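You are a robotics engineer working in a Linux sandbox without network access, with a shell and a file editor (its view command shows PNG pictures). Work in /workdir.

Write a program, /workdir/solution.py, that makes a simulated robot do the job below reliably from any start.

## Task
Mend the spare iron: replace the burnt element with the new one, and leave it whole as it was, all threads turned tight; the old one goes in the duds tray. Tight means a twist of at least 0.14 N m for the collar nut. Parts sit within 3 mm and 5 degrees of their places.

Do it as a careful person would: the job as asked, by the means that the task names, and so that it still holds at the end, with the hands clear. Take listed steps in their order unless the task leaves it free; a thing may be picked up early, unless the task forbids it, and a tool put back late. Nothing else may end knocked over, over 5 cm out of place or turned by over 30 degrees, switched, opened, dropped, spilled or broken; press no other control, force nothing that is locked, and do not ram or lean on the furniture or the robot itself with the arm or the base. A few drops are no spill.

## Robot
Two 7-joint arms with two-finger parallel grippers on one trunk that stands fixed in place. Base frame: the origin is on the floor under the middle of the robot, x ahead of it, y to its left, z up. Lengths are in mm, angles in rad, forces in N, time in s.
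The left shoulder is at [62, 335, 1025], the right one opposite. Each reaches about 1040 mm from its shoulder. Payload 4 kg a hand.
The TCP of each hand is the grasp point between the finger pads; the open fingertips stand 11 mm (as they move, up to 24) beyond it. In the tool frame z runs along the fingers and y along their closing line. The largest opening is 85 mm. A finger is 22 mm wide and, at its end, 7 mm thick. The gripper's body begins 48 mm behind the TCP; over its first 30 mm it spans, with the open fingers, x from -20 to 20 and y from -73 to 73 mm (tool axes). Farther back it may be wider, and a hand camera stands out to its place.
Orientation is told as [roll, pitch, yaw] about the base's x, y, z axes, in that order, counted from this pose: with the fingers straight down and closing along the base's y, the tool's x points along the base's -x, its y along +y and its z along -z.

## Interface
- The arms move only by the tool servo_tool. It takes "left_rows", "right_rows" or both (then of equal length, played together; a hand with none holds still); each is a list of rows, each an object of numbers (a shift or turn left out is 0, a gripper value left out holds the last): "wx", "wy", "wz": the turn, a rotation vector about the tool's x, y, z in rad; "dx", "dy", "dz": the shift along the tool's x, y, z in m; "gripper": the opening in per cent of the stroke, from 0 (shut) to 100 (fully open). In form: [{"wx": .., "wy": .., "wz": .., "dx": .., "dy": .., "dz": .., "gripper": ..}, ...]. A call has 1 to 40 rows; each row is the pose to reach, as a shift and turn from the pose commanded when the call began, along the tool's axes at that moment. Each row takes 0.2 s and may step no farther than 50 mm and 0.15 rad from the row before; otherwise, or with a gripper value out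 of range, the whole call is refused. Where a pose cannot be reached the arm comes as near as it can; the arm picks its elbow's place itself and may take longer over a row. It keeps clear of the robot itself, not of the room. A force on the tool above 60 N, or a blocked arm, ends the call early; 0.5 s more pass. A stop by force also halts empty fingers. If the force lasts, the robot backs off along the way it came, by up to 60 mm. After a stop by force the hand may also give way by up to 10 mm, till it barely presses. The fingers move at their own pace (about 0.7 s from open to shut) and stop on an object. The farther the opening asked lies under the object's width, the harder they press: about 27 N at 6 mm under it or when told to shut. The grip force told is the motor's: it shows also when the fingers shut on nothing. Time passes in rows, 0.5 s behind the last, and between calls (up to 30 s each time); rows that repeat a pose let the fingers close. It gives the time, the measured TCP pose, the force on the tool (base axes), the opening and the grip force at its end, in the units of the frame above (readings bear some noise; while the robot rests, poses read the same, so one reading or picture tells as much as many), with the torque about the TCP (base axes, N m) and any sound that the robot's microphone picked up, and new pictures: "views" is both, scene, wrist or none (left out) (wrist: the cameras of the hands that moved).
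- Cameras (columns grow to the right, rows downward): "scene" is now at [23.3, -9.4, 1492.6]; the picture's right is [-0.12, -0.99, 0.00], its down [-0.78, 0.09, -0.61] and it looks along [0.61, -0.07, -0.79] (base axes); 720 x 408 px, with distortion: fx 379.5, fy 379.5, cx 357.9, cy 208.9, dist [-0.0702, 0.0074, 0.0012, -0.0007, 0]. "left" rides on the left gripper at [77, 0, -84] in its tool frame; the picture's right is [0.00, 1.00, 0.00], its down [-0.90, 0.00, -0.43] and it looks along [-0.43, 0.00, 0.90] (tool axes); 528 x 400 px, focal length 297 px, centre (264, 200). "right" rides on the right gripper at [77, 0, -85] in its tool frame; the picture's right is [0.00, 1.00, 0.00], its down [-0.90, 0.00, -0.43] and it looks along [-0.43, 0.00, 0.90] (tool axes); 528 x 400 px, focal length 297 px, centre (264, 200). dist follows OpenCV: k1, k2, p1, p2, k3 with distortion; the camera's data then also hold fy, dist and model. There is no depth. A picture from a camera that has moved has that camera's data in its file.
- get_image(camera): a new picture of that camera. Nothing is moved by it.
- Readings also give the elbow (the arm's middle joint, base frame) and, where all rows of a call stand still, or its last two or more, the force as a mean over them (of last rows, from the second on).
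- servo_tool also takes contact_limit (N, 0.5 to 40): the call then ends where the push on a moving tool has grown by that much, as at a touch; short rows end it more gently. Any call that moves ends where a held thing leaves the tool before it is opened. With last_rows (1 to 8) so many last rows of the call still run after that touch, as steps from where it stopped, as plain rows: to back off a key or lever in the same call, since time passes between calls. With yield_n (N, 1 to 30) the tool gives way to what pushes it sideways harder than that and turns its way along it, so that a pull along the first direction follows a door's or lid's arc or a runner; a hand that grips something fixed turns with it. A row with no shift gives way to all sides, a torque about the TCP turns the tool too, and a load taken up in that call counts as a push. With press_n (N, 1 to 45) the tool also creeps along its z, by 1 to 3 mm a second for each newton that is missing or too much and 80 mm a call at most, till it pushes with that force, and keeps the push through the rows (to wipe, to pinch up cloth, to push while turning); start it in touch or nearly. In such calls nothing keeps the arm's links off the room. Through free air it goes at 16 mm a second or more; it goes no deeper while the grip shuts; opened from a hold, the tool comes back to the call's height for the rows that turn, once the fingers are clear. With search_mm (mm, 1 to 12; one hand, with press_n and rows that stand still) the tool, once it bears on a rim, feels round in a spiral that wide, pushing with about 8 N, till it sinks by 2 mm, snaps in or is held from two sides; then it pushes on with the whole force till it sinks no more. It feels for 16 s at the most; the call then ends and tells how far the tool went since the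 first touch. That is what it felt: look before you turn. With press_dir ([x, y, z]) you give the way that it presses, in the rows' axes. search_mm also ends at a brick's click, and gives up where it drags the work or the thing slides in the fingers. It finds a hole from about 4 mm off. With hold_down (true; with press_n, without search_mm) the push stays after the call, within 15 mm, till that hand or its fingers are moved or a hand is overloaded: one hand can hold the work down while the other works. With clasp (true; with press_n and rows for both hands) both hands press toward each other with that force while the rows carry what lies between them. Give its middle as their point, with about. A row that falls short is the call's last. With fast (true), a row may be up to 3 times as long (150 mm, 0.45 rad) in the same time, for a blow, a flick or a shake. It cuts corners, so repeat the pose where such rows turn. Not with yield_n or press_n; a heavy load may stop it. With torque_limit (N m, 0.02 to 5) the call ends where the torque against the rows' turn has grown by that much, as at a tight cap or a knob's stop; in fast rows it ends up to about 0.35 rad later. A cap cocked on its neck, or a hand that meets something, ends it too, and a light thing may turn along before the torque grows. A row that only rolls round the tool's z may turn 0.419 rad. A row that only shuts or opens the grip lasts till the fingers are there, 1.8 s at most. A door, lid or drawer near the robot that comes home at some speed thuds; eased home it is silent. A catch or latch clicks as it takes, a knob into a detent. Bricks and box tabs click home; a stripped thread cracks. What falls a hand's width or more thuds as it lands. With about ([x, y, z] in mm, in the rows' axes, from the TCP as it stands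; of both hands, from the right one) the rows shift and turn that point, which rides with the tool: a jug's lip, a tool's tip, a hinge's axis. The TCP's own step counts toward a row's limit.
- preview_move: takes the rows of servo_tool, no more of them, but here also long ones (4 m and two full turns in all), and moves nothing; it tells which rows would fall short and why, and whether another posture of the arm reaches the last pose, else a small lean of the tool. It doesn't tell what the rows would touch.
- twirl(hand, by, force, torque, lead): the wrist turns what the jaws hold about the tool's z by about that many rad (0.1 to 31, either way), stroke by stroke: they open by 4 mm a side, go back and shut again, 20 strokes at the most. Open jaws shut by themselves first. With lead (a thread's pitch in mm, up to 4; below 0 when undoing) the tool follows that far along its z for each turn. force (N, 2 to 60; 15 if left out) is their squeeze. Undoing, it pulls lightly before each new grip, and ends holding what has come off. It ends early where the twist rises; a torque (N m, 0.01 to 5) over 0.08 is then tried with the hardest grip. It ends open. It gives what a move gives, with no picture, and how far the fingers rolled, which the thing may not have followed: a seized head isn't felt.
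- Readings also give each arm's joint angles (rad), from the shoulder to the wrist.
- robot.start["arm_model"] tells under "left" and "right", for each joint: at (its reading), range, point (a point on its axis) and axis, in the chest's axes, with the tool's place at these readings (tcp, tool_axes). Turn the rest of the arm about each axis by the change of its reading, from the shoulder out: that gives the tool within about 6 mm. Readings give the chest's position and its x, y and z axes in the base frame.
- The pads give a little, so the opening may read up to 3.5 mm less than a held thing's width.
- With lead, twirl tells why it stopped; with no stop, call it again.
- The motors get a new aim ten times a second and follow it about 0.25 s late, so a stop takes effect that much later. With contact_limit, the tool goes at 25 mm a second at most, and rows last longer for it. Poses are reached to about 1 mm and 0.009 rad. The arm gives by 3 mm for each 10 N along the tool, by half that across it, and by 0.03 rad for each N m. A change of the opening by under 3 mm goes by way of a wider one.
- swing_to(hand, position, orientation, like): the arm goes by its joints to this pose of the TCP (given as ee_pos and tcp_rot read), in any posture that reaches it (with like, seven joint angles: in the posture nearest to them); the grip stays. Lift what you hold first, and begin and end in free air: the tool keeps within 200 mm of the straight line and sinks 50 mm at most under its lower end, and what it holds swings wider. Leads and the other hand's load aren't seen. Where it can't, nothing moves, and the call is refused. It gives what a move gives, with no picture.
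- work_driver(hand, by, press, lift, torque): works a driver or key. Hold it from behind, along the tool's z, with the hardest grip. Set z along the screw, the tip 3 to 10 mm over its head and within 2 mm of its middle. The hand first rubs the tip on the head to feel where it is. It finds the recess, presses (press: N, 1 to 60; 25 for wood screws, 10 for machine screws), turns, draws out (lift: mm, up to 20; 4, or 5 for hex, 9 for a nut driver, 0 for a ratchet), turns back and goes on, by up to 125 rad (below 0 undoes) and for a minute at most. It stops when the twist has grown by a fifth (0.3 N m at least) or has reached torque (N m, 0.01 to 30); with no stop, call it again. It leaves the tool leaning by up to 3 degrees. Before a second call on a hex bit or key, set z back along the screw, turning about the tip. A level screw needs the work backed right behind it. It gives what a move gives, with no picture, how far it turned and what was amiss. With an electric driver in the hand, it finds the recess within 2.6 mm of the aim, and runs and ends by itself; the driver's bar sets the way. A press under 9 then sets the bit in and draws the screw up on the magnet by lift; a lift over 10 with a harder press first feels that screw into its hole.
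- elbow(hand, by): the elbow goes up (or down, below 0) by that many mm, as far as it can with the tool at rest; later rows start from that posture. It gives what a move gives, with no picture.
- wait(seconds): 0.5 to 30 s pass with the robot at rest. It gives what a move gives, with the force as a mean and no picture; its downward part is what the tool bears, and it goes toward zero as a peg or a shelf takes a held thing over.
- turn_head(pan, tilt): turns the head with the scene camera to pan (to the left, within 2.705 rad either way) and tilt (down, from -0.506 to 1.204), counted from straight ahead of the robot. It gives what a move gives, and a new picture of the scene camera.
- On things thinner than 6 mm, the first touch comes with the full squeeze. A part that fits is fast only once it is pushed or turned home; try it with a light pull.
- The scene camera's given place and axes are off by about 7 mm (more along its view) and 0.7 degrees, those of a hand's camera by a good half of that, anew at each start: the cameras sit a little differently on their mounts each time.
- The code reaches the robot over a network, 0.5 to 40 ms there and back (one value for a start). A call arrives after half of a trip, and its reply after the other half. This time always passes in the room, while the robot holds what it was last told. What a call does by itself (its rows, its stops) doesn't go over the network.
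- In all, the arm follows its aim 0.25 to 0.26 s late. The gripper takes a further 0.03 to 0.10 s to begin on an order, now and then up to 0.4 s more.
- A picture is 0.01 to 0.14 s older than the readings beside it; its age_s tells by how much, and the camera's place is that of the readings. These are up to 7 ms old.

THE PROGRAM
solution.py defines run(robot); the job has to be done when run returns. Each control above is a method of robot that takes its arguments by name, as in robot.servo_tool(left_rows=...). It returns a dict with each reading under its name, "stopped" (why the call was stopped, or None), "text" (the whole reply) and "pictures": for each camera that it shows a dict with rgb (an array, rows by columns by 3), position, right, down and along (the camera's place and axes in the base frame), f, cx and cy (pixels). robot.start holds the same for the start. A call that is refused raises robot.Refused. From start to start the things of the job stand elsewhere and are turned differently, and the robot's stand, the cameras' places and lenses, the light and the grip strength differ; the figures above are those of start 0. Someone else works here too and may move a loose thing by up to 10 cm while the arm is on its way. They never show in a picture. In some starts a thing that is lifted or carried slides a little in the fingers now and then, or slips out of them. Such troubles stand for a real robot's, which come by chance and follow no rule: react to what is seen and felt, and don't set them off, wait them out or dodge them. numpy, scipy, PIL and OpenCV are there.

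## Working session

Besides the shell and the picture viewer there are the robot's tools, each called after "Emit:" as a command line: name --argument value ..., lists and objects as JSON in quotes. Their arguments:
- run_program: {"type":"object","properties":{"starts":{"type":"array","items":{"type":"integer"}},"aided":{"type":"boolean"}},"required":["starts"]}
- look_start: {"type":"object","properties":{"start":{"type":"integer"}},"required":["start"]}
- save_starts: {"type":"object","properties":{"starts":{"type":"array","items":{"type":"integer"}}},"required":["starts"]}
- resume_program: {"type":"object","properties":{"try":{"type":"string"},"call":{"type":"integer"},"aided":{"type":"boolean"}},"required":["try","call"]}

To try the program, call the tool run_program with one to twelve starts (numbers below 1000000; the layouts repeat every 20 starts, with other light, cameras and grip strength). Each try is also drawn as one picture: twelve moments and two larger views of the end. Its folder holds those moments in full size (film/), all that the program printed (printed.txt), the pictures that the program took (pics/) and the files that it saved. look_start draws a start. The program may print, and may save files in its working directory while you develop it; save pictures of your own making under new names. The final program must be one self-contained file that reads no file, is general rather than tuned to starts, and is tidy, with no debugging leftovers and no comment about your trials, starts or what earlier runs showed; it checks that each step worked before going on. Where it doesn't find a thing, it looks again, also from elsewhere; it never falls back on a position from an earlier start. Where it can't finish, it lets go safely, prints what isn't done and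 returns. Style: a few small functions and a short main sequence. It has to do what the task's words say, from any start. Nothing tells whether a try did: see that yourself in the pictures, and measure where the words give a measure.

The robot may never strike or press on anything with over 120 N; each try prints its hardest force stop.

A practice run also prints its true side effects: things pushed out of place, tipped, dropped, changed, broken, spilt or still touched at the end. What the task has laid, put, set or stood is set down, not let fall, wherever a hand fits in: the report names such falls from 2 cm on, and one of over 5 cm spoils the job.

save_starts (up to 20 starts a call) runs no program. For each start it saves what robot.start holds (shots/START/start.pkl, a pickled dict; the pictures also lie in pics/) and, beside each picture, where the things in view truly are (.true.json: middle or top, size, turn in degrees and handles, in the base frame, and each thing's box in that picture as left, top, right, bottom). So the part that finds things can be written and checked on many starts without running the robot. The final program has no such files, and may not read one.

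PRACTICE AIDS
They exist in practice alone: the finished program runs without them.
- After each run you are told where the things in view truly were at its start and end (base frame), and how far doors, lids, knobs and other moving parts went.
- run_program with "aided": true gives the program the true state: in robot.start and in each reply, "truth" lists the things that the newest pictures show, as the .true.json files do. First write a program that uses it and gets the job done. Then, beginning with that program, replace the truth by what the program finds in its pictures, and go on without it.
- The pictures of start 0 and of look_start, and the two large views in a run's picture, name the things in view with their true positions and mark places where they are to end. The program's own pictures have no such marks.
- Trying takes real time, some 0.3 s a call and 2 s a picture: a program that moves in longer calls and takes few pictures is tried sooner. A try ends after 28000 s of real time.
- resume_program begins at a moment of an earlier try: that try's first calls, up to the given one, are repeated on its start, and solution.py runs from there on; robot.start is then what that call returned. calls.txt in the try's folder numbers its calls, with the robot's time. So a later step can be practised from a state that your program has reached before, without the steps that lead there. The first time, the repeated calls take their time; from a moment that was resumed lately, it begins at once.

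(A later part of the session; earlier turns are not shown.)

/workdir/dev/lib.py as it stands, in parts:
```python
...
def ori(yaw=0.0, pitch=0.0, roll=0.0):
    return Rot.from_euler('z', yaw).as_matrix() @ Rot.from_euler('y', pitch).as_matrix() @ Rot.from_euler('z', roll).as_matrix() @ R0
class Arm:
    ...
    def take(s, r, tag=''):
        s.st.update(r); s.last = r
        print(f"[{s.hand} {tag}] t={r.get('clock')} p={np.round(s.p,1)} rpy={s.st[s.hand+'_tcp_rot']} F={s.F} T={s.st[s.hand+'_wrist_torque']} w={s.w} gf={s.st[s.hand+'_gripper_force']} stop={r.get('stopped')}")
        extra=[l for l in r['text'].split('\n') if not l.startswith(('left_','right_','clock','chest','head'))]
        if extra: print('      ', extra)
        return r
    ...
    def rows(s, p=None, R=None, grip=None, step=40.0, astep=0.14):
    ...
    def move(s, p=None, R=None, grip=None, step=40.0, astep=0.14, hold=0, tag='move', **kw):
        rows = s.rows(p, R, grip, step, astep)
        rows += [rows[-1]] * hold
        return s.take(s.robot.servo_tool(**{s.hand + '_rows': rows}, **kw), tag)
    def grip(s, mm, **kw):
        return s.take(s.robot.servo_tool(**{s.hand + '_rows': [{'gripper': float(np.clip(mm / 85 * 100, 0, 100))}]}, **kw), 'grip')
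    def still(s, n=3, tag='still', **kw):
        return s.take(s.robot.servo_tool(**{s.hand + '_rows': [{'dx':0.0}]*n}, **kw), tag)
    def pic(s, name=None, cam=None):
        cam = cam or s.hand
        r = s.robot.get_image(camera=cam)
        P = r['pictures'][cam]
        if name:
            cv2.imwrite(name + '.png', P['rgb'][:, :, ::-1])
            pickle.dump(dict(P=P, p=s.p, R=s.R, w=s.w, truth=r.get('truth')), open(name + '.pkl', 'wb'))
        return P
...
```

View /tmp/m.png

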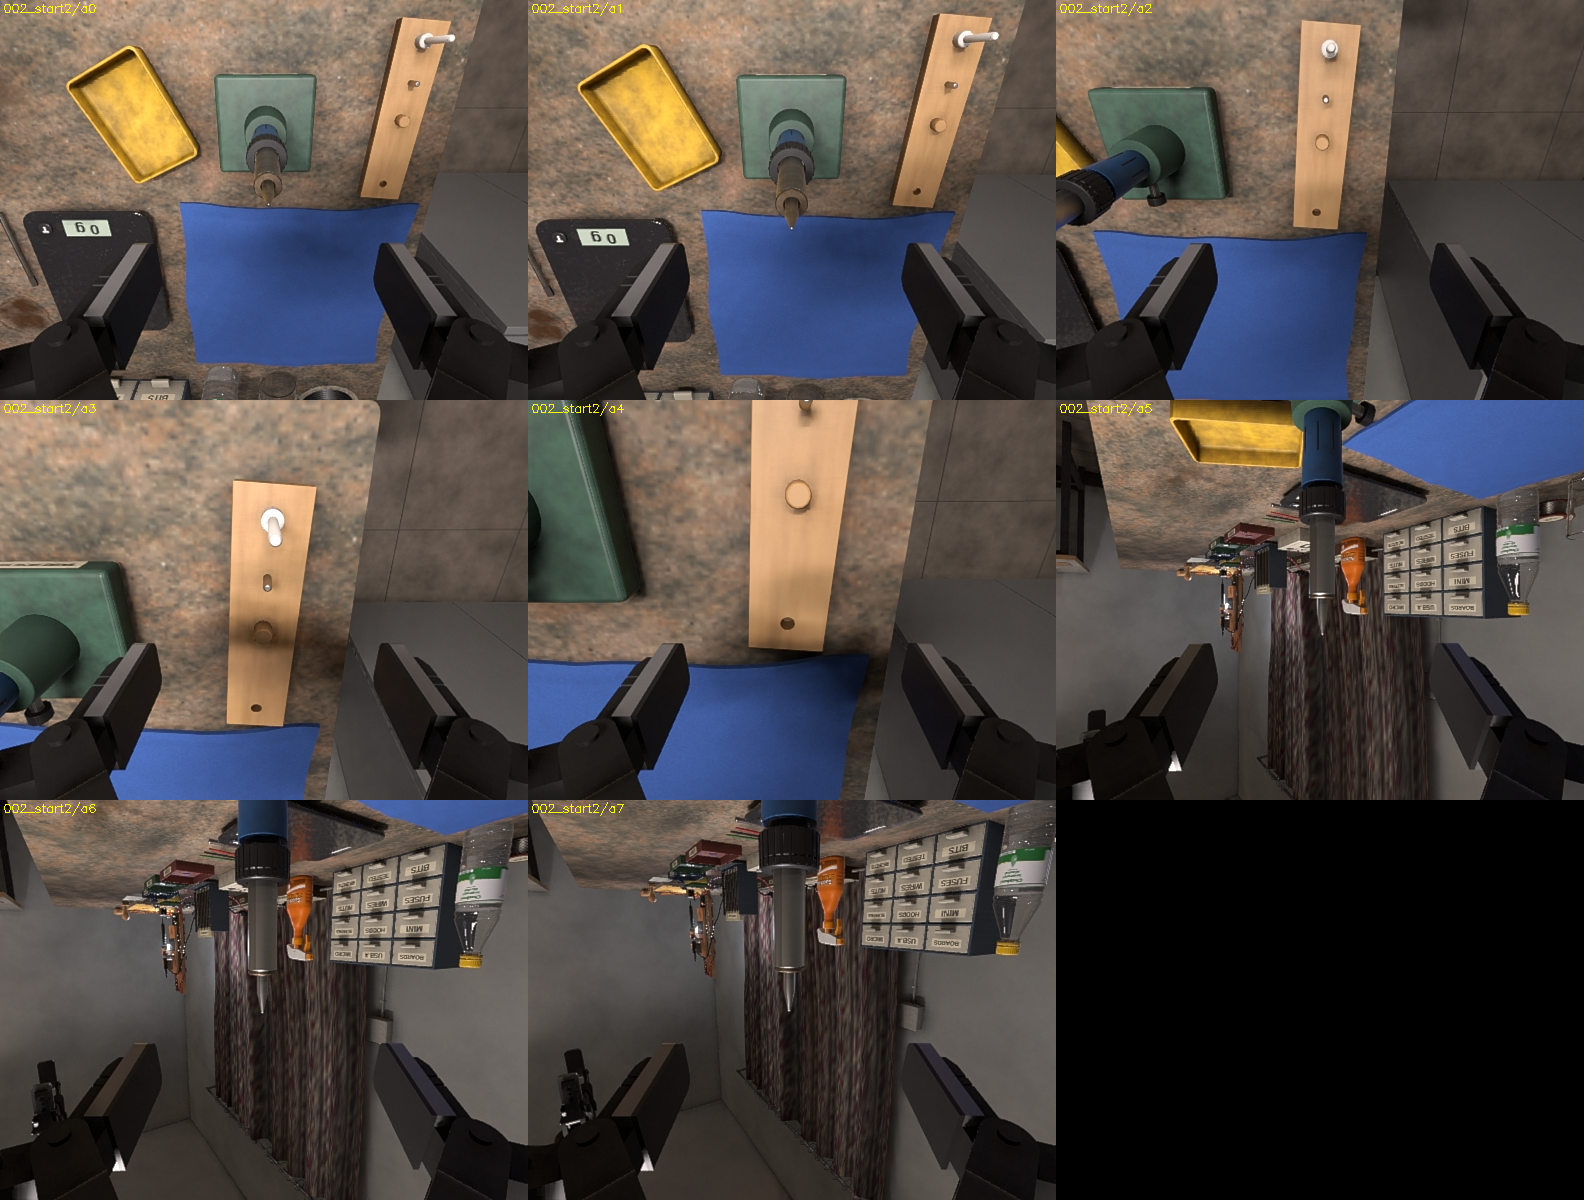

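```bash
cd /workdir; python3 - <<'EOF'
import cv2,numpy as np
d='runs/002_start2/'
def c(f,x0,y0,x1,y1,s,g=1.0):
    im=cv2.imread(d+f)[y0:y1,x0:x1]
    im=(255*(im/255.)**g).astype(np.uint8)
    return cv2.resize(im,None,fx=s,fy=s,interpolation=cv2.INTER_CUBIC)
a=c('a7.png',212,0,312,225,4,0.6); b=c('a1.png',214,90,314,240,6,0.7); e=c('a3.png',215,100,315,325,4)
cv2.imwrite('/tmp/m.png',np.hstack([a,b,e]))
EOF
```

```text
(no output)
```

View /tmp/m.png

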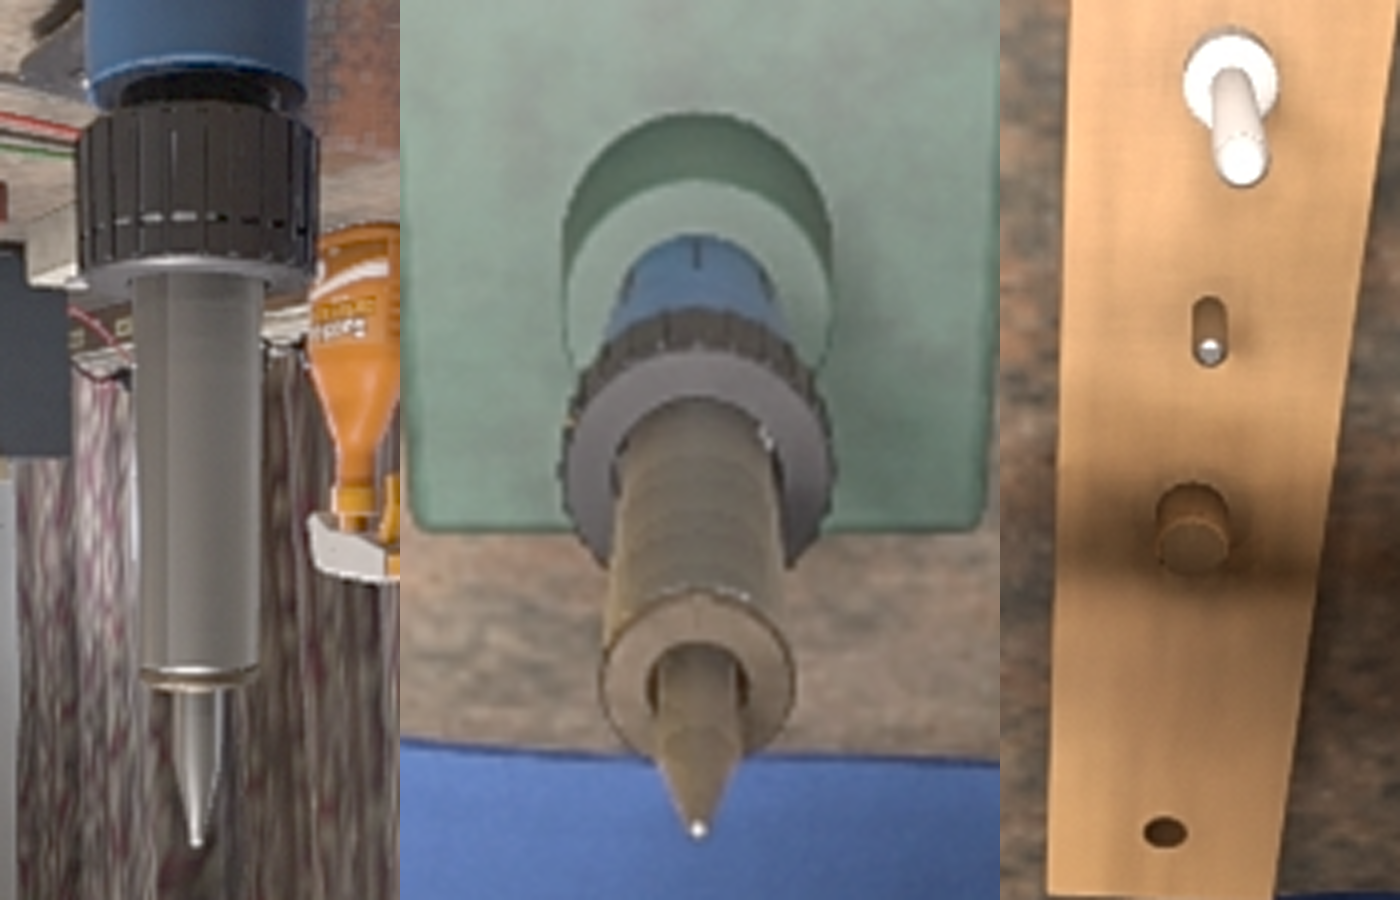

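```bash
cd /workdir; python3 - <<'EOF'
s=open('dev/lib.py').read()
s=s.replace("""if not l.startswith(('left_','right_','clock','chest','head'))]""","""if not l.startswith(('left_','right_','clock','chest','head','left joints','right joints'))]""")
s=s.replace("""    def grip(s, mm""","""    def settle(s, p, R=None, tol=0.3, n=4, **kw):
        R = s.R if R is None else R
        for i in range(n):
            if np.linalg.norm(s.p - p) < tol and Rot.from_matrix(s.R.T @ R).magnitude() < 0.003: break
            s.move(p, R, tag='settle', **kw)
    def grip(s, mm""")
open('dev/lib.py','w').write(s)
EOF
cat > dev/e2.py <<'EOF'
def show(r):
    for t in r.get('truth') or []:
        if 'size' in t and 'centre' in t and any(k in t['name'] for k in ('bit','barrel','element','nut')): print('      T', t['name'], t['centre'], t['yaw'], t['tilt'], t['size'])
def run(robot):
    st = dict(robot.start)
    L = Arm(robot, 'left', st); Rr = Arm(robot, 'right', st)
    Rr.move([350, -350, 1150], ori())
    R = ori(1.57)
    print(robot.preview_move(left_rows=L.rows([500,-5,1060], R))['text'])
    R = ori(-1.57)
    print(robot.preview_move(left_rows=L.rows([500,-5,1060], R))['text'])
    R = ori(1.57)
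    L.move([500, -5, 1060], R, grip=50); print(L.q)
    L.settle([500,-5,1040], R)
    L.move([500,-5,975], R)
    L.settle([500,-5,975], R)
    L.pic('b0')
    L.move([500,-5,910], R, contact_limit=3, step=3)
    L.still()
    L.pic('b1'); L.pic('s1','scene')
    show(robot.get_image(camera='left'))
EOF
cat dev/lib.py dev/e2.py > solution.py
```

```text
(no output)
```

Emit:
run_program --starts '[2]' --aided true

```text
start 2: the program ran to its end; ended at 17 s after 19 calls; force stops 0; side effects: si bit is still touched; picture: runs/003_start2/film.png
truly, at the start (base frame, mm): hollow copper bit middle [500.0, -5.0, 964.0], turned -90.0 degrees; steel barrel middle [500.0, -5.0, 945.0], turned -90.0 degrees; new element middle [414.0, 156.0, 819.0], turned -94.0 degrees; collar nut middle [500.0, -5.0, 913.0], turned -90.0 degrees; duds top [493.0, -152.0, 784.0], turned -64.0 degrees; iron parts block middle [494.0, 150.0, 797.0], turned -94.0 degrees; duds tray middle [493.0, -152.0, 792.0], turned -64.0 degrees; spare iron stand middle [500.0, -5.0, 847.0], turned -90.0 degrees
truly, at the end (base frame, mm): hollow copper bit middle [500.0, -5.0, 964.0], turned -90.0 degrees; steel barrel middle [500.0, -5.0, 945.0], turned -90.0 degrees; new element middle [414.0, 156.0, 819.0], turned -94.0 degrees; collar nut middle [500.0, -5.0, 913.0], turned -90.0 degrees; duds top [493.0, -152.0, 784.0], turned -64.0 degrees; spare iron stand middle [500.0, -5.0, 847.0], turned -90.0 degrees; duds tray middle [493.0, -152.0, 792.0], turned -64.0 degrees; iron parts block middle [494.0, 150.0, 797.0], turned -94.0 degrees; bench rag middle [773.0, 34.0, 783.0], its own corners [[607.0, 203.0, 784.0], [605.0, -120.0, 783.0], [928.0, -129.0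, 784.0], [931.0, 195.0, 783.0]], 100% lying open; parts scale tare button middle [636.0, -300.0, 799.0], slid to -0.0 (shut 0.0, open 2.0); parts scale middle [722.0, -245.0, 789.0], turned -90.0 degrees; flux brush middle [684.0, -364.0, 784.0], turned 3.0 degrees
truly, parts that move: parts scale tare button slides from 0 (shut) to 2 (open) mm: -0 at the start, -0 to -0 on the way, -0 at the end
0.01, 0.01, 0.0] w=85.3 gf=0.1 stop=None
every row is in reach
left hand would fall short: row 11, 12 (row 11: joint 6, 7 at its end (1 is at the shoulder); short by 21.0 mm and 0.14 rad; another posture of the arm reaches the last pose)
[left move] t=6.2 p=[ 500.6   -6.1 1061.4] rpy=[0.0, -0.002, 1.573] F=[ 0.7 -0.1 -0.3] T=[0.0, 0.07, 0.01] w=50.6 gf=0.1 stop=None
[0.585, 0.614, -0.141, 0.958, 0.082, 1.574, 0.869]
[left settle] t=6.9 p=[ 500.3   -4.8 1040. ] rpy=[-0.003, -0.002, 1.571] F=[-0.1 -0.6 -0.2] T=[0.0, -0.02, 0.05] w=50.6 gf=0.0 stop=None
[left settle] t=7.7 p=[ 499.8   -3.8 1039.2] rpy=[0.003, 0.003, 1.564] F=[-0.2 -0.1  0. ] T=[0.01, -0.05, 0.0] w=50.6 gf=0.0 stop=None
[left settle] t=8.4 p=[ 499.6   -5.4 1040.1] rpy=[0.002, 0.004, 1.573] F=[ 0.4 -0.4 -0.3] T=[-0.01, 0.02, 0.02] w=50.6 gf=0.1 stop=None
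[left settle] t=9.1 p=[ 499.8   -4.5 1040.1] rpy=[0.002, -0.005, 1.573] F=[ 1.1 -0.5  0. ] T=[0.01, 0.01, 0.0] w=50.6 gf=0.0 stop=None
[left move] t=10.0 p=[500.5  -5.9 975.2] rpy=[-0.005, 0.002, 1.564] F=[0.  0.  0.8] T=[-0.01, 0.03, 0.0] w=50.6 gf=0.1 stop=None
[left settle] t=10.8 p=[500.1  -4.3 974.9] rpy=[0.003, 0.003, 1.573] F=[ 0.1 -0.8 -0.2] T=[0.02, 0.0, 0.03] w=50.6 gf=0.0 stop=None
[left settle] t=11.5 p=[499.7  -5.  973.9] rpy=[-0.004, -0.007, 1.572] F=[-0.5 -0.3 -0.3] T=[0.02, 0.02, -0.02] w=50.6 gf=0.1 stop=None
[left settle] t=12.2 p=[500.1  -5.5 974.7] rpy=[0.003, 0.003, 1.564] F=[-0.2 -0.5  0.6] T=[-0.01, 0.04, 0.0] w=50.6 gf=0.0 stop=None
[left settle] t=12.9 p=[500.   -4.5 975.9] rpy=[0.004, 0.004, 1.572] F=[-0.1  0.5  0.7] T=[-0.02, -0.01, -0.03] w=50.6 gf=0.0 stop=None
[left move] t=15.4 p=[499.9  -5.6 953. ] rpy=[-0.005, 0.002, 1.572] F=[-0.8  1.   0.2] T=[0.02, 0.02, 0.01] w=50.6 gf=0.0 stop=stopped in row 9 (left hand): the force on the tool changed by as much as was asked; the commanded pose now lies on the row's line, as far along as the tool got
       ["stopped in row 9 (left hand): the force on the tool changed by as much as was asked; the commanded pose now lies on the row's line, as far along as the tool got"]
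[left still] t=16.5 p=[499.9  -5.6 953. ] rpy=[-0.005, 0.002, 1.572] F=[ 0.2 -0.1 -0.2] T=[0.01, 0.0, 0.03] w=50.6 gf=0.1 stop=None
      T hollow copper bit [500.0, -5.0, 964.0] -90.0 0 [12.0, 12.0, 75.0]
      T steel barrel [500.0, -5.0, 945.0] -90.0 0 [22.0, 22.0, 62.0]
      T new element [414.0, 156.0, 819.0] -94.0 0 [14.0, 14.0, 66.0]
      T collar nut [500.0, -5.0, 913.0] -90.0 0 [32.0, 32.0, 18.0]
```

```bash
cd /workdir; cat > dev/e3.py <<'EOF'
def run(robot):
    st = dict(robot.start)
    L = Arm(robot, 'left', st)
    pc, Rc = L.p, L.R
    def go(d, w=(0,0,0), n=1, hold=0, tag='', **kw):
        nonlocal pc, Rc
        d=np.array(d,float); w=np.array(w,float)
        dl=Rc.T@d; wl=Rc.T@w
        rows=[dict(zip(('dx','dy','dz','wx','wy','wz'), map(float,np.r_[dl*i/n/1000, wl*i/n]))) for i in range(1,n+1)]
        rows+= [rows[-1]]*hold
        r=robot.servo_tool(left_rows=rows, **kw); st.update(r)
        pc=pc+d; Rc=Rot.from_rotvec(w).as_matrix()@Rc
        print(tag, d, n, hold, 'err', np.round(L.p-pc,1), np.round(Rot.from_matrix(L.R@Rc.T).as_rotvec()*1000,0), r['clock'])
    go([100,0,-80],(0,0,1.5),12)
    for i in range(2): go([0,0,0])
    for i in range(5): go([0,0,-2])
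    for i in range(3): go([0,0,2])
    for i in range(4): go([0.2,0,0])
    for i in range(3): go([0,0.05,0])
    for i in range(3): go([0,0,-10],n=5)
    for i in range(3): go([0,0,10],n=5,hold=5)
    for i in range(2):
        go([0,0,-20],n=2); go([0,0,20],n=2)
    for i in range(3): go([0,0,-5],n=5,contact_limit=5)
    for i in range(3): go([0,0,0],n=3,press_n=1)
EOF
cat dev/lib.py dev/e3.py > solution.py
```

```text
(no output)
```

Emit:
run_program --starts '[2]' --aided true

```text
start 2: the program ran to its end; ended at 39 s after 34 calls; force stops 0; side effects: none; picture: runs/004_start2/film.png
truly, at the start (base frame, mm): hollow copper bit middle [500.0, -5.0, 964.0], turned -90.0 degrees; steel barrel middle [500.0, -5.0, 945.0], turned -90.0 degrees; new element middle [414.0, 156.0, 819.0], turned -94.0 degrees; collar nut middle [500.0, -5.0, 913.0], turned -90.0 degrees; duds top [493.0, -152.0, 784.0], turned -64.0 degrees; iron parts block middle [494.0, 150.0, 797.0], turned -94.0 degrees; duds tray middle [493.0, -152.0, 792.0], turned -64.0 degrees; spare iron stand middle [500.0, -5.0, 847.0], turned -90.0 degrees
truly, at the end (base frame, mm): hollow copper bit middle [500.0, -5.0, 964.0], turned -90.0 degrees; steel barrel middle [500.0, -5.0, 945.0], turned -90.0 degrees; new element middle [414.0, 156.0, 819.0], turned -94.0 degrees; collar nut middle [500.0, -5.0, 913.0], turned -90.0 degrees; duds top [493.0, -152.0, 784.0], turned -64.0 degrees; iron parts block middle [494.0, 150.0, 797.0], turned -94.0 degrees; spare iron stand middle [500.0, -5.0, 847.0], turned -90.0 degrees; duds tray middle [493.0, -152.0, 792.0], turned -64.0 degrees; bench rag middle [773.0, 34.0, 783.0], its own corners [[607.0, 203.0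, 784.0], [605.0, -120.0, 783.0], [928.0, -129.0, 784.0], [931.0, 195.0, 783.0]], 100% lying open
 [100.   0. -80.] 12 0 err [-0.2  0.  -0.8] [ 5. -2. -1.] 3.0
 [0. 0. 0.] 1 0 err [-0.5  0.2 -0.5] [ 3. -4. -3.] 3.7
 [0. 0. 0.] 1 0 err [-0.5  0.2 -0.5] [ 3. -4. -3.] 4.4
 [ 0.  0. -2.] 1 0 err [-0.4  0.1  0.3] [ 5. -4. -3.] 5.1
 [ 0.  0. -2.] 1 0 err [-0.6  0.1  0.6] [ 5. -4. -3.] 5.9
 [ 0.  0. -2.] 1 0 err [-0.7  0.2  0.3] [ 5. -4. -3.] 6.6
 [ 0.  0. -2.] 1 0 err [-0.6  0.2  0.3] [ 3. -4. -3.] 7.3
 [ 0.  0. -2.] 1 0 err [-0.4  0.3  0.2] [ 3. -4. -3.] 8.0
 [0. 0. 2.] 1 0 err [-0.4  0.1 -0.5] [ 3. -4. -3.] 8.8
 [0. 0. 2.] 1 0 err [-0.4  0.3  0. ] [ 3. -4. -3.] 9.5
 [0. 0. 2.] 1 0 err [-0.6  0.2  0.2] [ 3. -4. -3.] 10.2
 [0.2 0.  0. ] 1 0 err [0.2 0.4 0.2] [ 3. -4. -3.] 10.9
 [0.2 0.  0. ] 1 0 err [ 0.1 -0.8  0.5] [ 5. -4. -3.] 11.7
 [0.2 0.  0. ] 1 0 err [-0.1 -0.7  0.3] [ 5. -4. -3.] 12.4
 [0.2 0.  0. ] 1 0 err [-0.3 -0.7  0.4] [ 3. -4. -3.] 13.1
 [0.   0.05 0.  ] 1 0 err [-0.3 -0.8  0.4] [ 3. -4. -3.] 13.8
 [0.   0.05 0.  ] 1 0 err [-0.3 -0.8  0.4] [ 3. -4. -3.] 14.6
 [0.   0.05 0.  ] 1 0 err [-0.3 -0.9  0.4] [ 3. -4. -3.] 15.3
 [  0.   0. -10.] 5 0 err [ 0.4 -0.2 -0.2] [ 5. -2. -3.] 16.8
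 [  0.   0. -10.] 5 0 err [-0.7 -0.4  0. ] [ 5. -4. -3.] 18.3
 [  0.   0. -10.] 5 0 err [ 0.2 -0.3  0.4] [ 5. -4. -3.] 19.9
 [ 0.  0. 10.] 5 5 err [ 0.  -0.9  0.2] [ 3. -4. -3.] 22.4
 [ 0.  0. 10.] 5 5 err [ 0.4 -0.3  0.1] [ 3. -4. -3.] 24.9
 [ 0.  0. 10.] 5 5 err [-0.2 -0.3 -0.3] [ 3. -4. -3.] 27.4
 [  0.   0. -20.] 2 0 err [ 0.  -0.7  0.3] [ 5. -4. -3.] 28.4
 [ 0.  0. 20.] 2 0 err [ 0.2 -0.5  1. ] [ 3. -5. -3.] 29.3
 [  0.   0. -20.] 2 0 err [ 0.2 -1.1  0. ] [ 5. -2. -3.] 30.2
 [ 0.  0. 20.] 2 0 err [ 1.2  0.1 -0.2] [ 2.  2. -2.] 31.1
 [ 0.  0. -5.] 5 0 err [ 0.7 -1.1  0.3] [ 2.  4. -2.] 32.6
 [ 0.  0. -5.] 5 0 err [ 1.1 -0.2 -0.2] [ 2.  2. -2.] 34.2
 [ 0.  0. -5.] 5 0 err [-0.4 -1.2  1. ] [ 2.  4. -2.] 35.7
 [0. 0. 0.] 3 0 err [-0.3 -1.2 -0.1] [ 2.  2. -2.] 36.8
 [0. 0. 0.] 3 0 err [-0.3 -1.4 -2.2] [ 2.  2. -2.] 38.0
 [0. 0. 0.] 3 0 err [-0.4 -1.1 -3.3] [ 2.  2. -2.] 39.1
```

```bash
cd /workdir; cat $(ls -d runs/* | tail -1)/printed.txt
```

```text
 [100.   0. -80.] 12 0 err [-0.2  0.  -0.8] [ 5. -2. -1.] 3.0
 [0. 0. 0.] 1 0 err [-0.5  0.2 -0.5] [ 3. -4. -3.] 3.7
 [0. 0. 0.] 1 0 err [-0.5  0.2 -0.5] [ 3. -4. -3.] 4.4
 [ 0.  0. -2.] 1 0 err [-0.4  0.1  0.3] [ 5. -4. -3.] 5.1
 [ 0.  0. -2.] 1 0 err [-0.6  0.1  0.6] [ 5. -4. -3.] 5.9
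 [ 0.  0. -2.] 1 0 err [-0.7  0.2  0.3] [ 5. -4. -3.] 6.6
 [ 0.  0. -2.] 1 0 err [-0.6  0.2  0.3] [ 3. -4. -3.] 7.3
 [ 0.  0. -2.] 1 0 err [-0.4  0.3  0.2] [ 3. -4. -3.] 8.0
 [0. 0. 2.] 1 0 err [-0.4  0.1 -0.5] [ 3. -4. -3.] 8.8
 [0. 0. 2.] 1 0 err [-0.4  0.3  0. ] [ 3. -4. -3.] 9.5
 [0. 0. 2.] 1 0 err [-0.6  0.2  0.2] [ 3. -4. -3.] 10.2
 [0.2 0.  0. ] 1 0 err [0.2 0.4 0.2] [ 3. -4. -3.] 10.9
 [0.2 0.  0. ] 1 0 err [ 0.1 -0.8  0.5] [ 5. -4. -3.] 11.7
 [0.2 0.  0. ] 1 0 err [-0.1 -0.7  0.3] [ 5. -4. -3.] 12.4
 [0.2 0.  0. ] 1 0 err [-0.3 -0.7  0.4] [ 3. -4. -3.] 13.1
 [0.   0.05 0.  ] 1 0 err [-0.3 -0.8  0.4] [ 3. -4. -3.] 13.8
 [0.   0.05 0.  ] 1 0 err [-0.3 -0.8  0.4] [ 3. -4. -3.] 14.6
 [0.   0.05 0.  ] 1 0 err [-0.3 -0.9  0.4] [ 3. -4. -3.] 15.3
 [  0.   0. -10.] 5 0 err [ 0.4 -0.2 -0.2] [ 5. -2. -3.] 16.8
 [  0.   0. -10.] 5 0 err [-0.7 -0.4  0. ] [ 5. -4. -3.] 18.3
 [  0.   0. -10.] 5 0 err [ 0.2 -0.3  0.4] [ 5. -4. -3.] 19.9
 [ 0.  0. 10.] 5 5 err [ 0.  -0.9  0.2] [ 3. -4. -3.] 22.4
 [ 0.  0. 10.] 5 5 err [ 0.4 -0.3  0.1] [ 3. -4. -3.] 24.9
 [ 0.  0. 10.] 5 5 err [-0.2 -0.3 -0.3] [ 3. -4. -3.] 27.4
 [  0.   0. -20.] 2 0 err [ 0.  -0.7  0.3] [ 5. -4. -3.] 28.4
 [ 0.  0. 20.] 2 0 err [ 0.2 -0.5  1. ] [ 3. -5. -3.] 29.3
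 [  0.   0. -20.] 2 0 err [ 0.2 -1.1  0. ] [ 5. -2. -3.] 30.2
 [ 0.  0. 20.] 2 0 err [ 1.2  0.1 -0.2] [ 2.  2. -2.] 31.1
 [ 0.  0. -5.] 5 0 err [ 0.7 -1.1  0.3] [ 2.  4. -2.] 32.6
 [ 0.  0. -5.] 5 0 err [ 1.1 -0.2 -0.2] [ 2.  2. -2.] 34.2
 [ 0.  0. -5.] 5 0 err [-0.4 -1.2  1. ] [ 2.  4. -2.] 35.7
 [0. 0. 0.] 3 0 err [-0.3 -1.2 -0.1] [ 2.  2. -2.] 36.8
 [0. 0. 0.] 3 0 err [-0.3 -1.4 -2.2] [ 2.  2. -2.] 38.0
 [0. 0. 0.] 3 0 err [-0.4 -1.1 -3.3] [ 2.  2. -2.] 39.1
```

```bash
cd /workdir; cat > dev/lib.py <<'EOF'
import numpy as np, cv2, pickle
from scipy.spatial.transform import Rotation as Rot
R0 = np.diag([-1.0, 1.0, -1.0])
UP = np.array([0, 0, 1.0])
def rpy2R(rpy): return Rot.from_euler('xyz', rpy).as_matrix() @ R0
def ori(yaw=0.0, pitch=0.0): return rpy2R([0, pitch, yaw])
def show(r, tag=''):
    out=[]
    for t in r.get('truth') or []:
        if 'size' in t and 'centre' in t and any(k in t['name'] for k in ('bit','barrel','element','nut')): out.append(f"{t['name']} {t['centre']} y{t['yaw']} t{t['tilt']}")
    print('      TRUTH', tag, '; '.join(out))
class Arm:
    def __init__(s, robot, hand, st):
        s.robot, s.hand, s.st = robot, hand, st
        s.pc, s.Rc = s.p, s.R
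    def take(s, r, tag=''):
        s.st.update(r); s.last = r
        print(f"[{s.hand[0]} {tag}] t={r.get('clock')} p={np.round(s.p,1).tolist()} e={np.round(s.p-s.pc,1).tolist()} rpy={s.st[s.hand+'_tcp_rot']} F={s.F.tolist()} T={s.T.tolist()} w={s.w} gf={s.st[s.hand+'_gripper_force']}")
        extra=[l for l in r['text'].split('\n') if not l.startswith(('left_','right_','clock','chest','head','left joints','right joints'))]
        if extra: print('      ', extra)
        return r
    @property
    def p(s): return np.array(s.st[s.hand + '_ee_pos'], float)
    @property
    def R(s): return rpy2R(s.st[s.hand + '_tcp_rot'])
    @property
    def F(s): return np.array(s.st[s.hand + '_contact_force'], float)
    @property
    def T(s): return np.array(s.st[s.hand + '_wrist_torque'], float)
    @property
    def w(s): return s.st[s.hand + '_gripper_width']
    @property
    def q(s): return s.st[s.hand + '_joint angles']
    def line(s, p=None, R=None, step=40.0, astep=0.14):
        p = s.pc if p is None else np.array(p, float)
        R = s.Rc if R is None else R
        w = Rot.from_matrix(s.Rc.T @ R).as_rotvec()
        n = max(1, int(np.ceil(np.linalg.norm(p - s.pc) / step)), int(np.ceil(np.linalg.norm(w) / astep)))
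        return [(s.pc + (p - s.pc) * i / n, s.Rc @ Rot.from_rotvec(w * i / n).as_matrix()) for i in range(1, n + 1)]
    def rows(s, poses, grip=None):
        rows = []
        for p, R in poses:
            row = dict(zip(('dx', 'dy', 'dz', 'wx', 'wy', 'wz'), map(float, np.r_[s.Rc.T @ (p - s.pc) / 1000, Rot.from_matrix(s.Rc.T @ R).as_rotvec()])))
            if grip is not None: row['gripper'] = float(np.clip(grip / 85 * 100, 0, 100))
            rows.append(row)
        return rows
    def play(s, poses, grip=None, tag='play', **kw):
        for k in range(0, len(poses), 40):
            part = poses[k:k+40]
            r = s.robot.servo_tool(**{s.hand + '_rows': s.rows(part, grip)}, **kw)
            s.st.update(r)
            if r['stopped'] or 'press_n' in kw or 'yield_n' in kw:
                if 'press_n' in kw or 'yield_n' in kw: s.pc, s.Rc = s.p, s.R
                else:
                    P = [(s.pc, s.Rc)] + part
                    best = None
                    for (p0, A), (p1, B) in zip(P, P[1:]):
                        w = Rot.from_matrix(A.T @ B).as_rotvec()
                        d = np.r_[p1 - p0, 100 * w]; e = np.r_[s.p - p0, 100 * Rot.from_matrix(A.T @ s.R).as_rotvec()]
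                        a = np.clip(d @ e / max(d @ d, 1e-9), 0, 1); c = np.linalg.norm(e - a * d)
                        if best is None or c < best[0]: best = (c, p0 + a * (p1 - p0), A @ Rot.from_rotvec(a * w).as_matrix())
                    s.pc, s.Rc = best[1:]
                return s.take(r, tag)
            s.pc, s.Rc = part[-1]
            s.take(r, tag)
        return r
    def move(s, p=None, R=None, grip=None, step=40.0, astep=0.14, hold=0, tag='move', **kw):
        poses = s.line(p, R, step, astep)
        return s.play(poses + [poses[-1]] * hold, grip, tag, **kw)
    def grip(s, mm, **kw): return s.play([(s.pc, s.Rc)], mm, 'grip', **kw)
    def still(s, n=3, tag='still', **kw): return s.play([(s.pc, s.Rc)] * n, None, tag, **kw)
    def pic(s, name=None, cam=None):
        cam = cam or s.hand
        r = s.robot.get_image(camera=cam)
        P = r['pictures'][cam]
        if name:
            cv2.imwrite(name + '.png', P['rgb'][:, :, ::-1])
            pickle.dump(dict(P=P, p=s.p, R=s.R, w=s.w, truth=r.get('truth')), open(name + '.pkl', 'wb'))
        show(r, name)
        return P
TILT = 0.52
def nut_pose(c, z, psi, z0=14.0):
    R = ori(psi, TILT)
    return np.array([c[0], c[1], z]) - z0 * R[:, 2], R
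EOF
cat > dev/e4.py <<'EOF'
def run(robot):
    st = dict(robot.start)
    L = Arm(robot, 'left', st); Rr = Arm(robot, 'right', st)
    Rr.move([350, -350, 1150], ori())
    c = np.array([500., -5])
    psi0 = np.arctan2(335 - c[1], 62 - c[0])
    a, b = psi0 - 1.4, psi0 + 1.4
    L.move(*nut_pose(c, 1050, a), grip=55); print(L.q)
    L.pic('c0')
    L.move(*nut_pose(c, 960, a)); L.pic('c1')
    L.move(*nut_pose(c, 913, a), contact_limit=5, step=5); L.pic('c2')
    z = 913
    for k in range(4):
        L.grip(26); L.still()
        if k == 0: L.pic('c3'); L.pic('s3', 'scene')
        ps = np.linspace(a, b, 21)
        if k == 0:
            for p in np.linspace(a, ps[3], 8)[1:]: L.play([nut_pose(c, z, p)]*3)
            for j in range(3, 20, 4): L.play([nut_pose(c, z, p) for p in ps[j+1:j+5]])
        else:
            L.play([nut_pose(c, z, p) for p in ps[1:]])
        L.still(); print(L.q)
        L.grip(44); L.pic(f'd{k}')
        L.play([nut_pose(c, z, p) for p in ps[::-1][1:]])
EOF
cat dev/lib.py dev/e4.py > solution.py
```

```text
(no output)
```

Emit:
run_program --starts '[2]' --aided true

```text
start 2: the program ran to its end; ended at 74 s after 48 calls; force stops 0; side effects: none; picture: runs/005_start2/film.png
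truly, at the start (base frame, mm): hollow copper bit middle [500.0, -5.0, 964.0], turned -90.0 degrees; steel barrel middle [500.0, -5.0, 945.0], turned -90.0 degrees; new element middle [414.0, 156.0, 819.0], turned -94.0 degrees; collar nut middle [500.0, -5.0, 913.0], turned -90.0 degrees; duds top [493.0, -152.0, 784.0], turned -64.0 degrees; iron parts block middle [494.0, 150.0, 797.0], turned -94.0 degrees; duds tray middle [493.0, -152.0, 792.0], turned -64.0 degrees; spare iron stand middle [500.0, -5.0, 847.0], turned -90.0 degrees
truly, at the end (base frame, mm): hollow copper bit middle [500.0, -5.0, 964.0], turned -90.0 degrees; steel barrel middle [500.0, -5.0, 945.0], turned -90.0 degrees; new element middle [414.0, 156.0, 819.0], turned -94.0 degrees; collar nut middle [500.0, -5.0, 915.0], turned -169.0 degrees; duds top [493.0, -152.0, 784.0], turned -64.0 degrees; spare iron stand middle [500.0, -5.0, 847.0], turned -90.0 degrees; iron parts block middle [494.0, 150.0, 797.0], turned -94.0 degrees; duds tray middle [493.0, -152.0, 792.0], turned -64.0 degrees; bench rag middle [773.0, 34.0, 783.0], its own corners [[607.0, 203.0, 784.0], [605.0, -120.0, 783.0], [928.0, -129.0, 784.0], [931.0, 195.0, 783.0]], 100% lying open; parts scale tare button middle [636.0, -300.0, 799.0], slid to -0.0 (shut 0.0, open 2.0); parts scale middle [722.0, -245.0, 789.0], turned -90.0 degrees; flux brush middle [684.0, -364.0, 784.0], turned 3.0 degrees
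truly, parts that move: parts scale tare button slides from 0 (shut) to 2 (open) mm: -0 at the start, -0 to -0 on the way, -0 at the end
H d1 hollow copper bit [500.0, -5.0, 964.0] y-90.0 t0; steel barrel [500.0, -5.0, 945.0] y-90.0 t0; new element [414.0, 156.0, 819.0] y-94.0 t0; collar nut [500.0, -5.0, 914.0] y-129.0 t0
[l play] t=46.4 p=[503.5, 0.6, 925.8] e=[0.2, -0.5, 0.7] rpy=[-0.002, 0.524, 1.082] F=[-0.5, -0.1, 0.0] T=[-0.03, 0.0, 0.0] w=44.9 gf=0.2
[l grip] t=47.8 p=[503.5, 1.3, 925.9] e=[0.2, 0.2, 0.8] rpy=[0.0, 0.524, 1.08] F=[-0.3, -0.3, 0.2] T=[0.0, -0.02, -0.03] w=31.0 gf=24.9
[l still] t=48.9 p=[503.5, 1.3, 925.9] e=[0.2, 0.2, 0.8] rpy=[-0.002, 0.523, 1.082] F=[-1.0, 0.5, 0.4] T=[-0.1, -0.02, 0.04] w=31.0 gf=24.6
[l play] t=53.5 p=[494.6, -10.1, 926.5] e=[-0.3, -0.4, 1.4] rpy=[-0.005, 0.522, -2.407] F=[-3.1, 0.4, 1.9] T=[0.03, 0.07, 0.06] w=31.0 gf=24.6
[l still] t=54.6 p=[494.7, -10.1, 926.5] e=[-0.2, -0.4, 1.4] rpy=[-0.005, 0.522, -2.407] F=[-2.6, -0.5, 1.4] T=[0.05, 0.05, 0.06] w=31.0 gf=24.4
[1.545, 1.035, 1.337, 1.395, -0.538, 1.197, -1.094]
[l grip] t=55.5 p=[495.1, -9.8, 925.5] e=[0.2, -0.1, 0.4] rpy=[-0.005, 0.522, -2.407] F=[-0.1, 0.3, 0.5] T=[0.0, -0.02, 0.01] w=44.4 gf=0.1
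      TRUTH d2 hollow copper bit [500.0, -5.0, 964.0] y-90.0 t0; steel barrel [500.0, -5.0, 945.0] y-90.0 t0; new element [414.0, 156.0, 819.0] y-94.0 t0; collar nut [500.0, -5.0, 915.0] y30.0 t0
[l play] t=60.1 p=[503.1, 1.5, 924.8] e=[-0.2, 0.4, -0.3] rpy=[-0.002, 0.52, 1.077] F=[0.4, -0.7, -0.1] T=[-0.03, 0.02, 0.02] w=44.4 gf=0.0
[l grip] t=61.7 p=[503.6, 1.7, 925.0] e=[0.3, 0.6, -0.1] rpy=[0.0, 0.52, 1.077] F=[-1.1, 2.8, 0.4] T=[-0.04, 0.0, -0.04] w=31.9 gf=30.4
[l still] t=62.8 p=[503.6, 1.7, 925.0] e=[0.3, 0.6, -0.1] rpy=[0.0, 0.52, 1.077] F=[0.2, 2.3, -0.1] T=[0.02, 0.02, -0.01] w=31.9 gf=30.9
[l play] t=67.4 p=[494.4, -10.0, 925.7] e=[-0.5, -0.3, 0.6] rpy=[0.004, 0.52, -2.4] F=[-1.6, -1.8, 0.0] T=[0.01, 0.02, 0.02] w=31.9 gf=30.7
[l still] t=68.5 p=[494.4, -10.0, 925.7] e=[-0.5, -0.3, 0.6] rpy=[0.004, 0.52, -2.4] F=[-1.7, -1.6, 0.3] T=[0.03, 0.06, -0.01] w=31.9 gf=30.8
[1.541, 1.018, 1.307, 1.401, -0.511, 1.18, -1.121]
[l grip] t=69.4 p=[495.3, -8.9, 926.0] e=[0.4, 0.8, 0.9] rpy=[0.004, 0.52, -2.398] F=[0.3, -0.1, 0.6] T=[-0.02, 0.04, -0.03] w=43.9 gf=0.1
      TRUTH d3 hollow copper bit [500.0, -5.0, 964.0] y-90.0 t0; steel barrel [500.0, -5.0, 945.0] y-90.0 t0; new element [414.0, 156.0, 819.0] y-94.0 t0; collar nut [500.0, -5.0, 915.0] y-169.0 t0
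[l play] t=74.0 p=[503.6, 1.6, 924.7] e=[0.3, 0.5, -0.4] rpy=[-0.001, 0.52, 1.079] F=[-0.1, -0.5, -0.1] T=[0.02, -0.01, 0.0] w=43.9 gf=0.0
```

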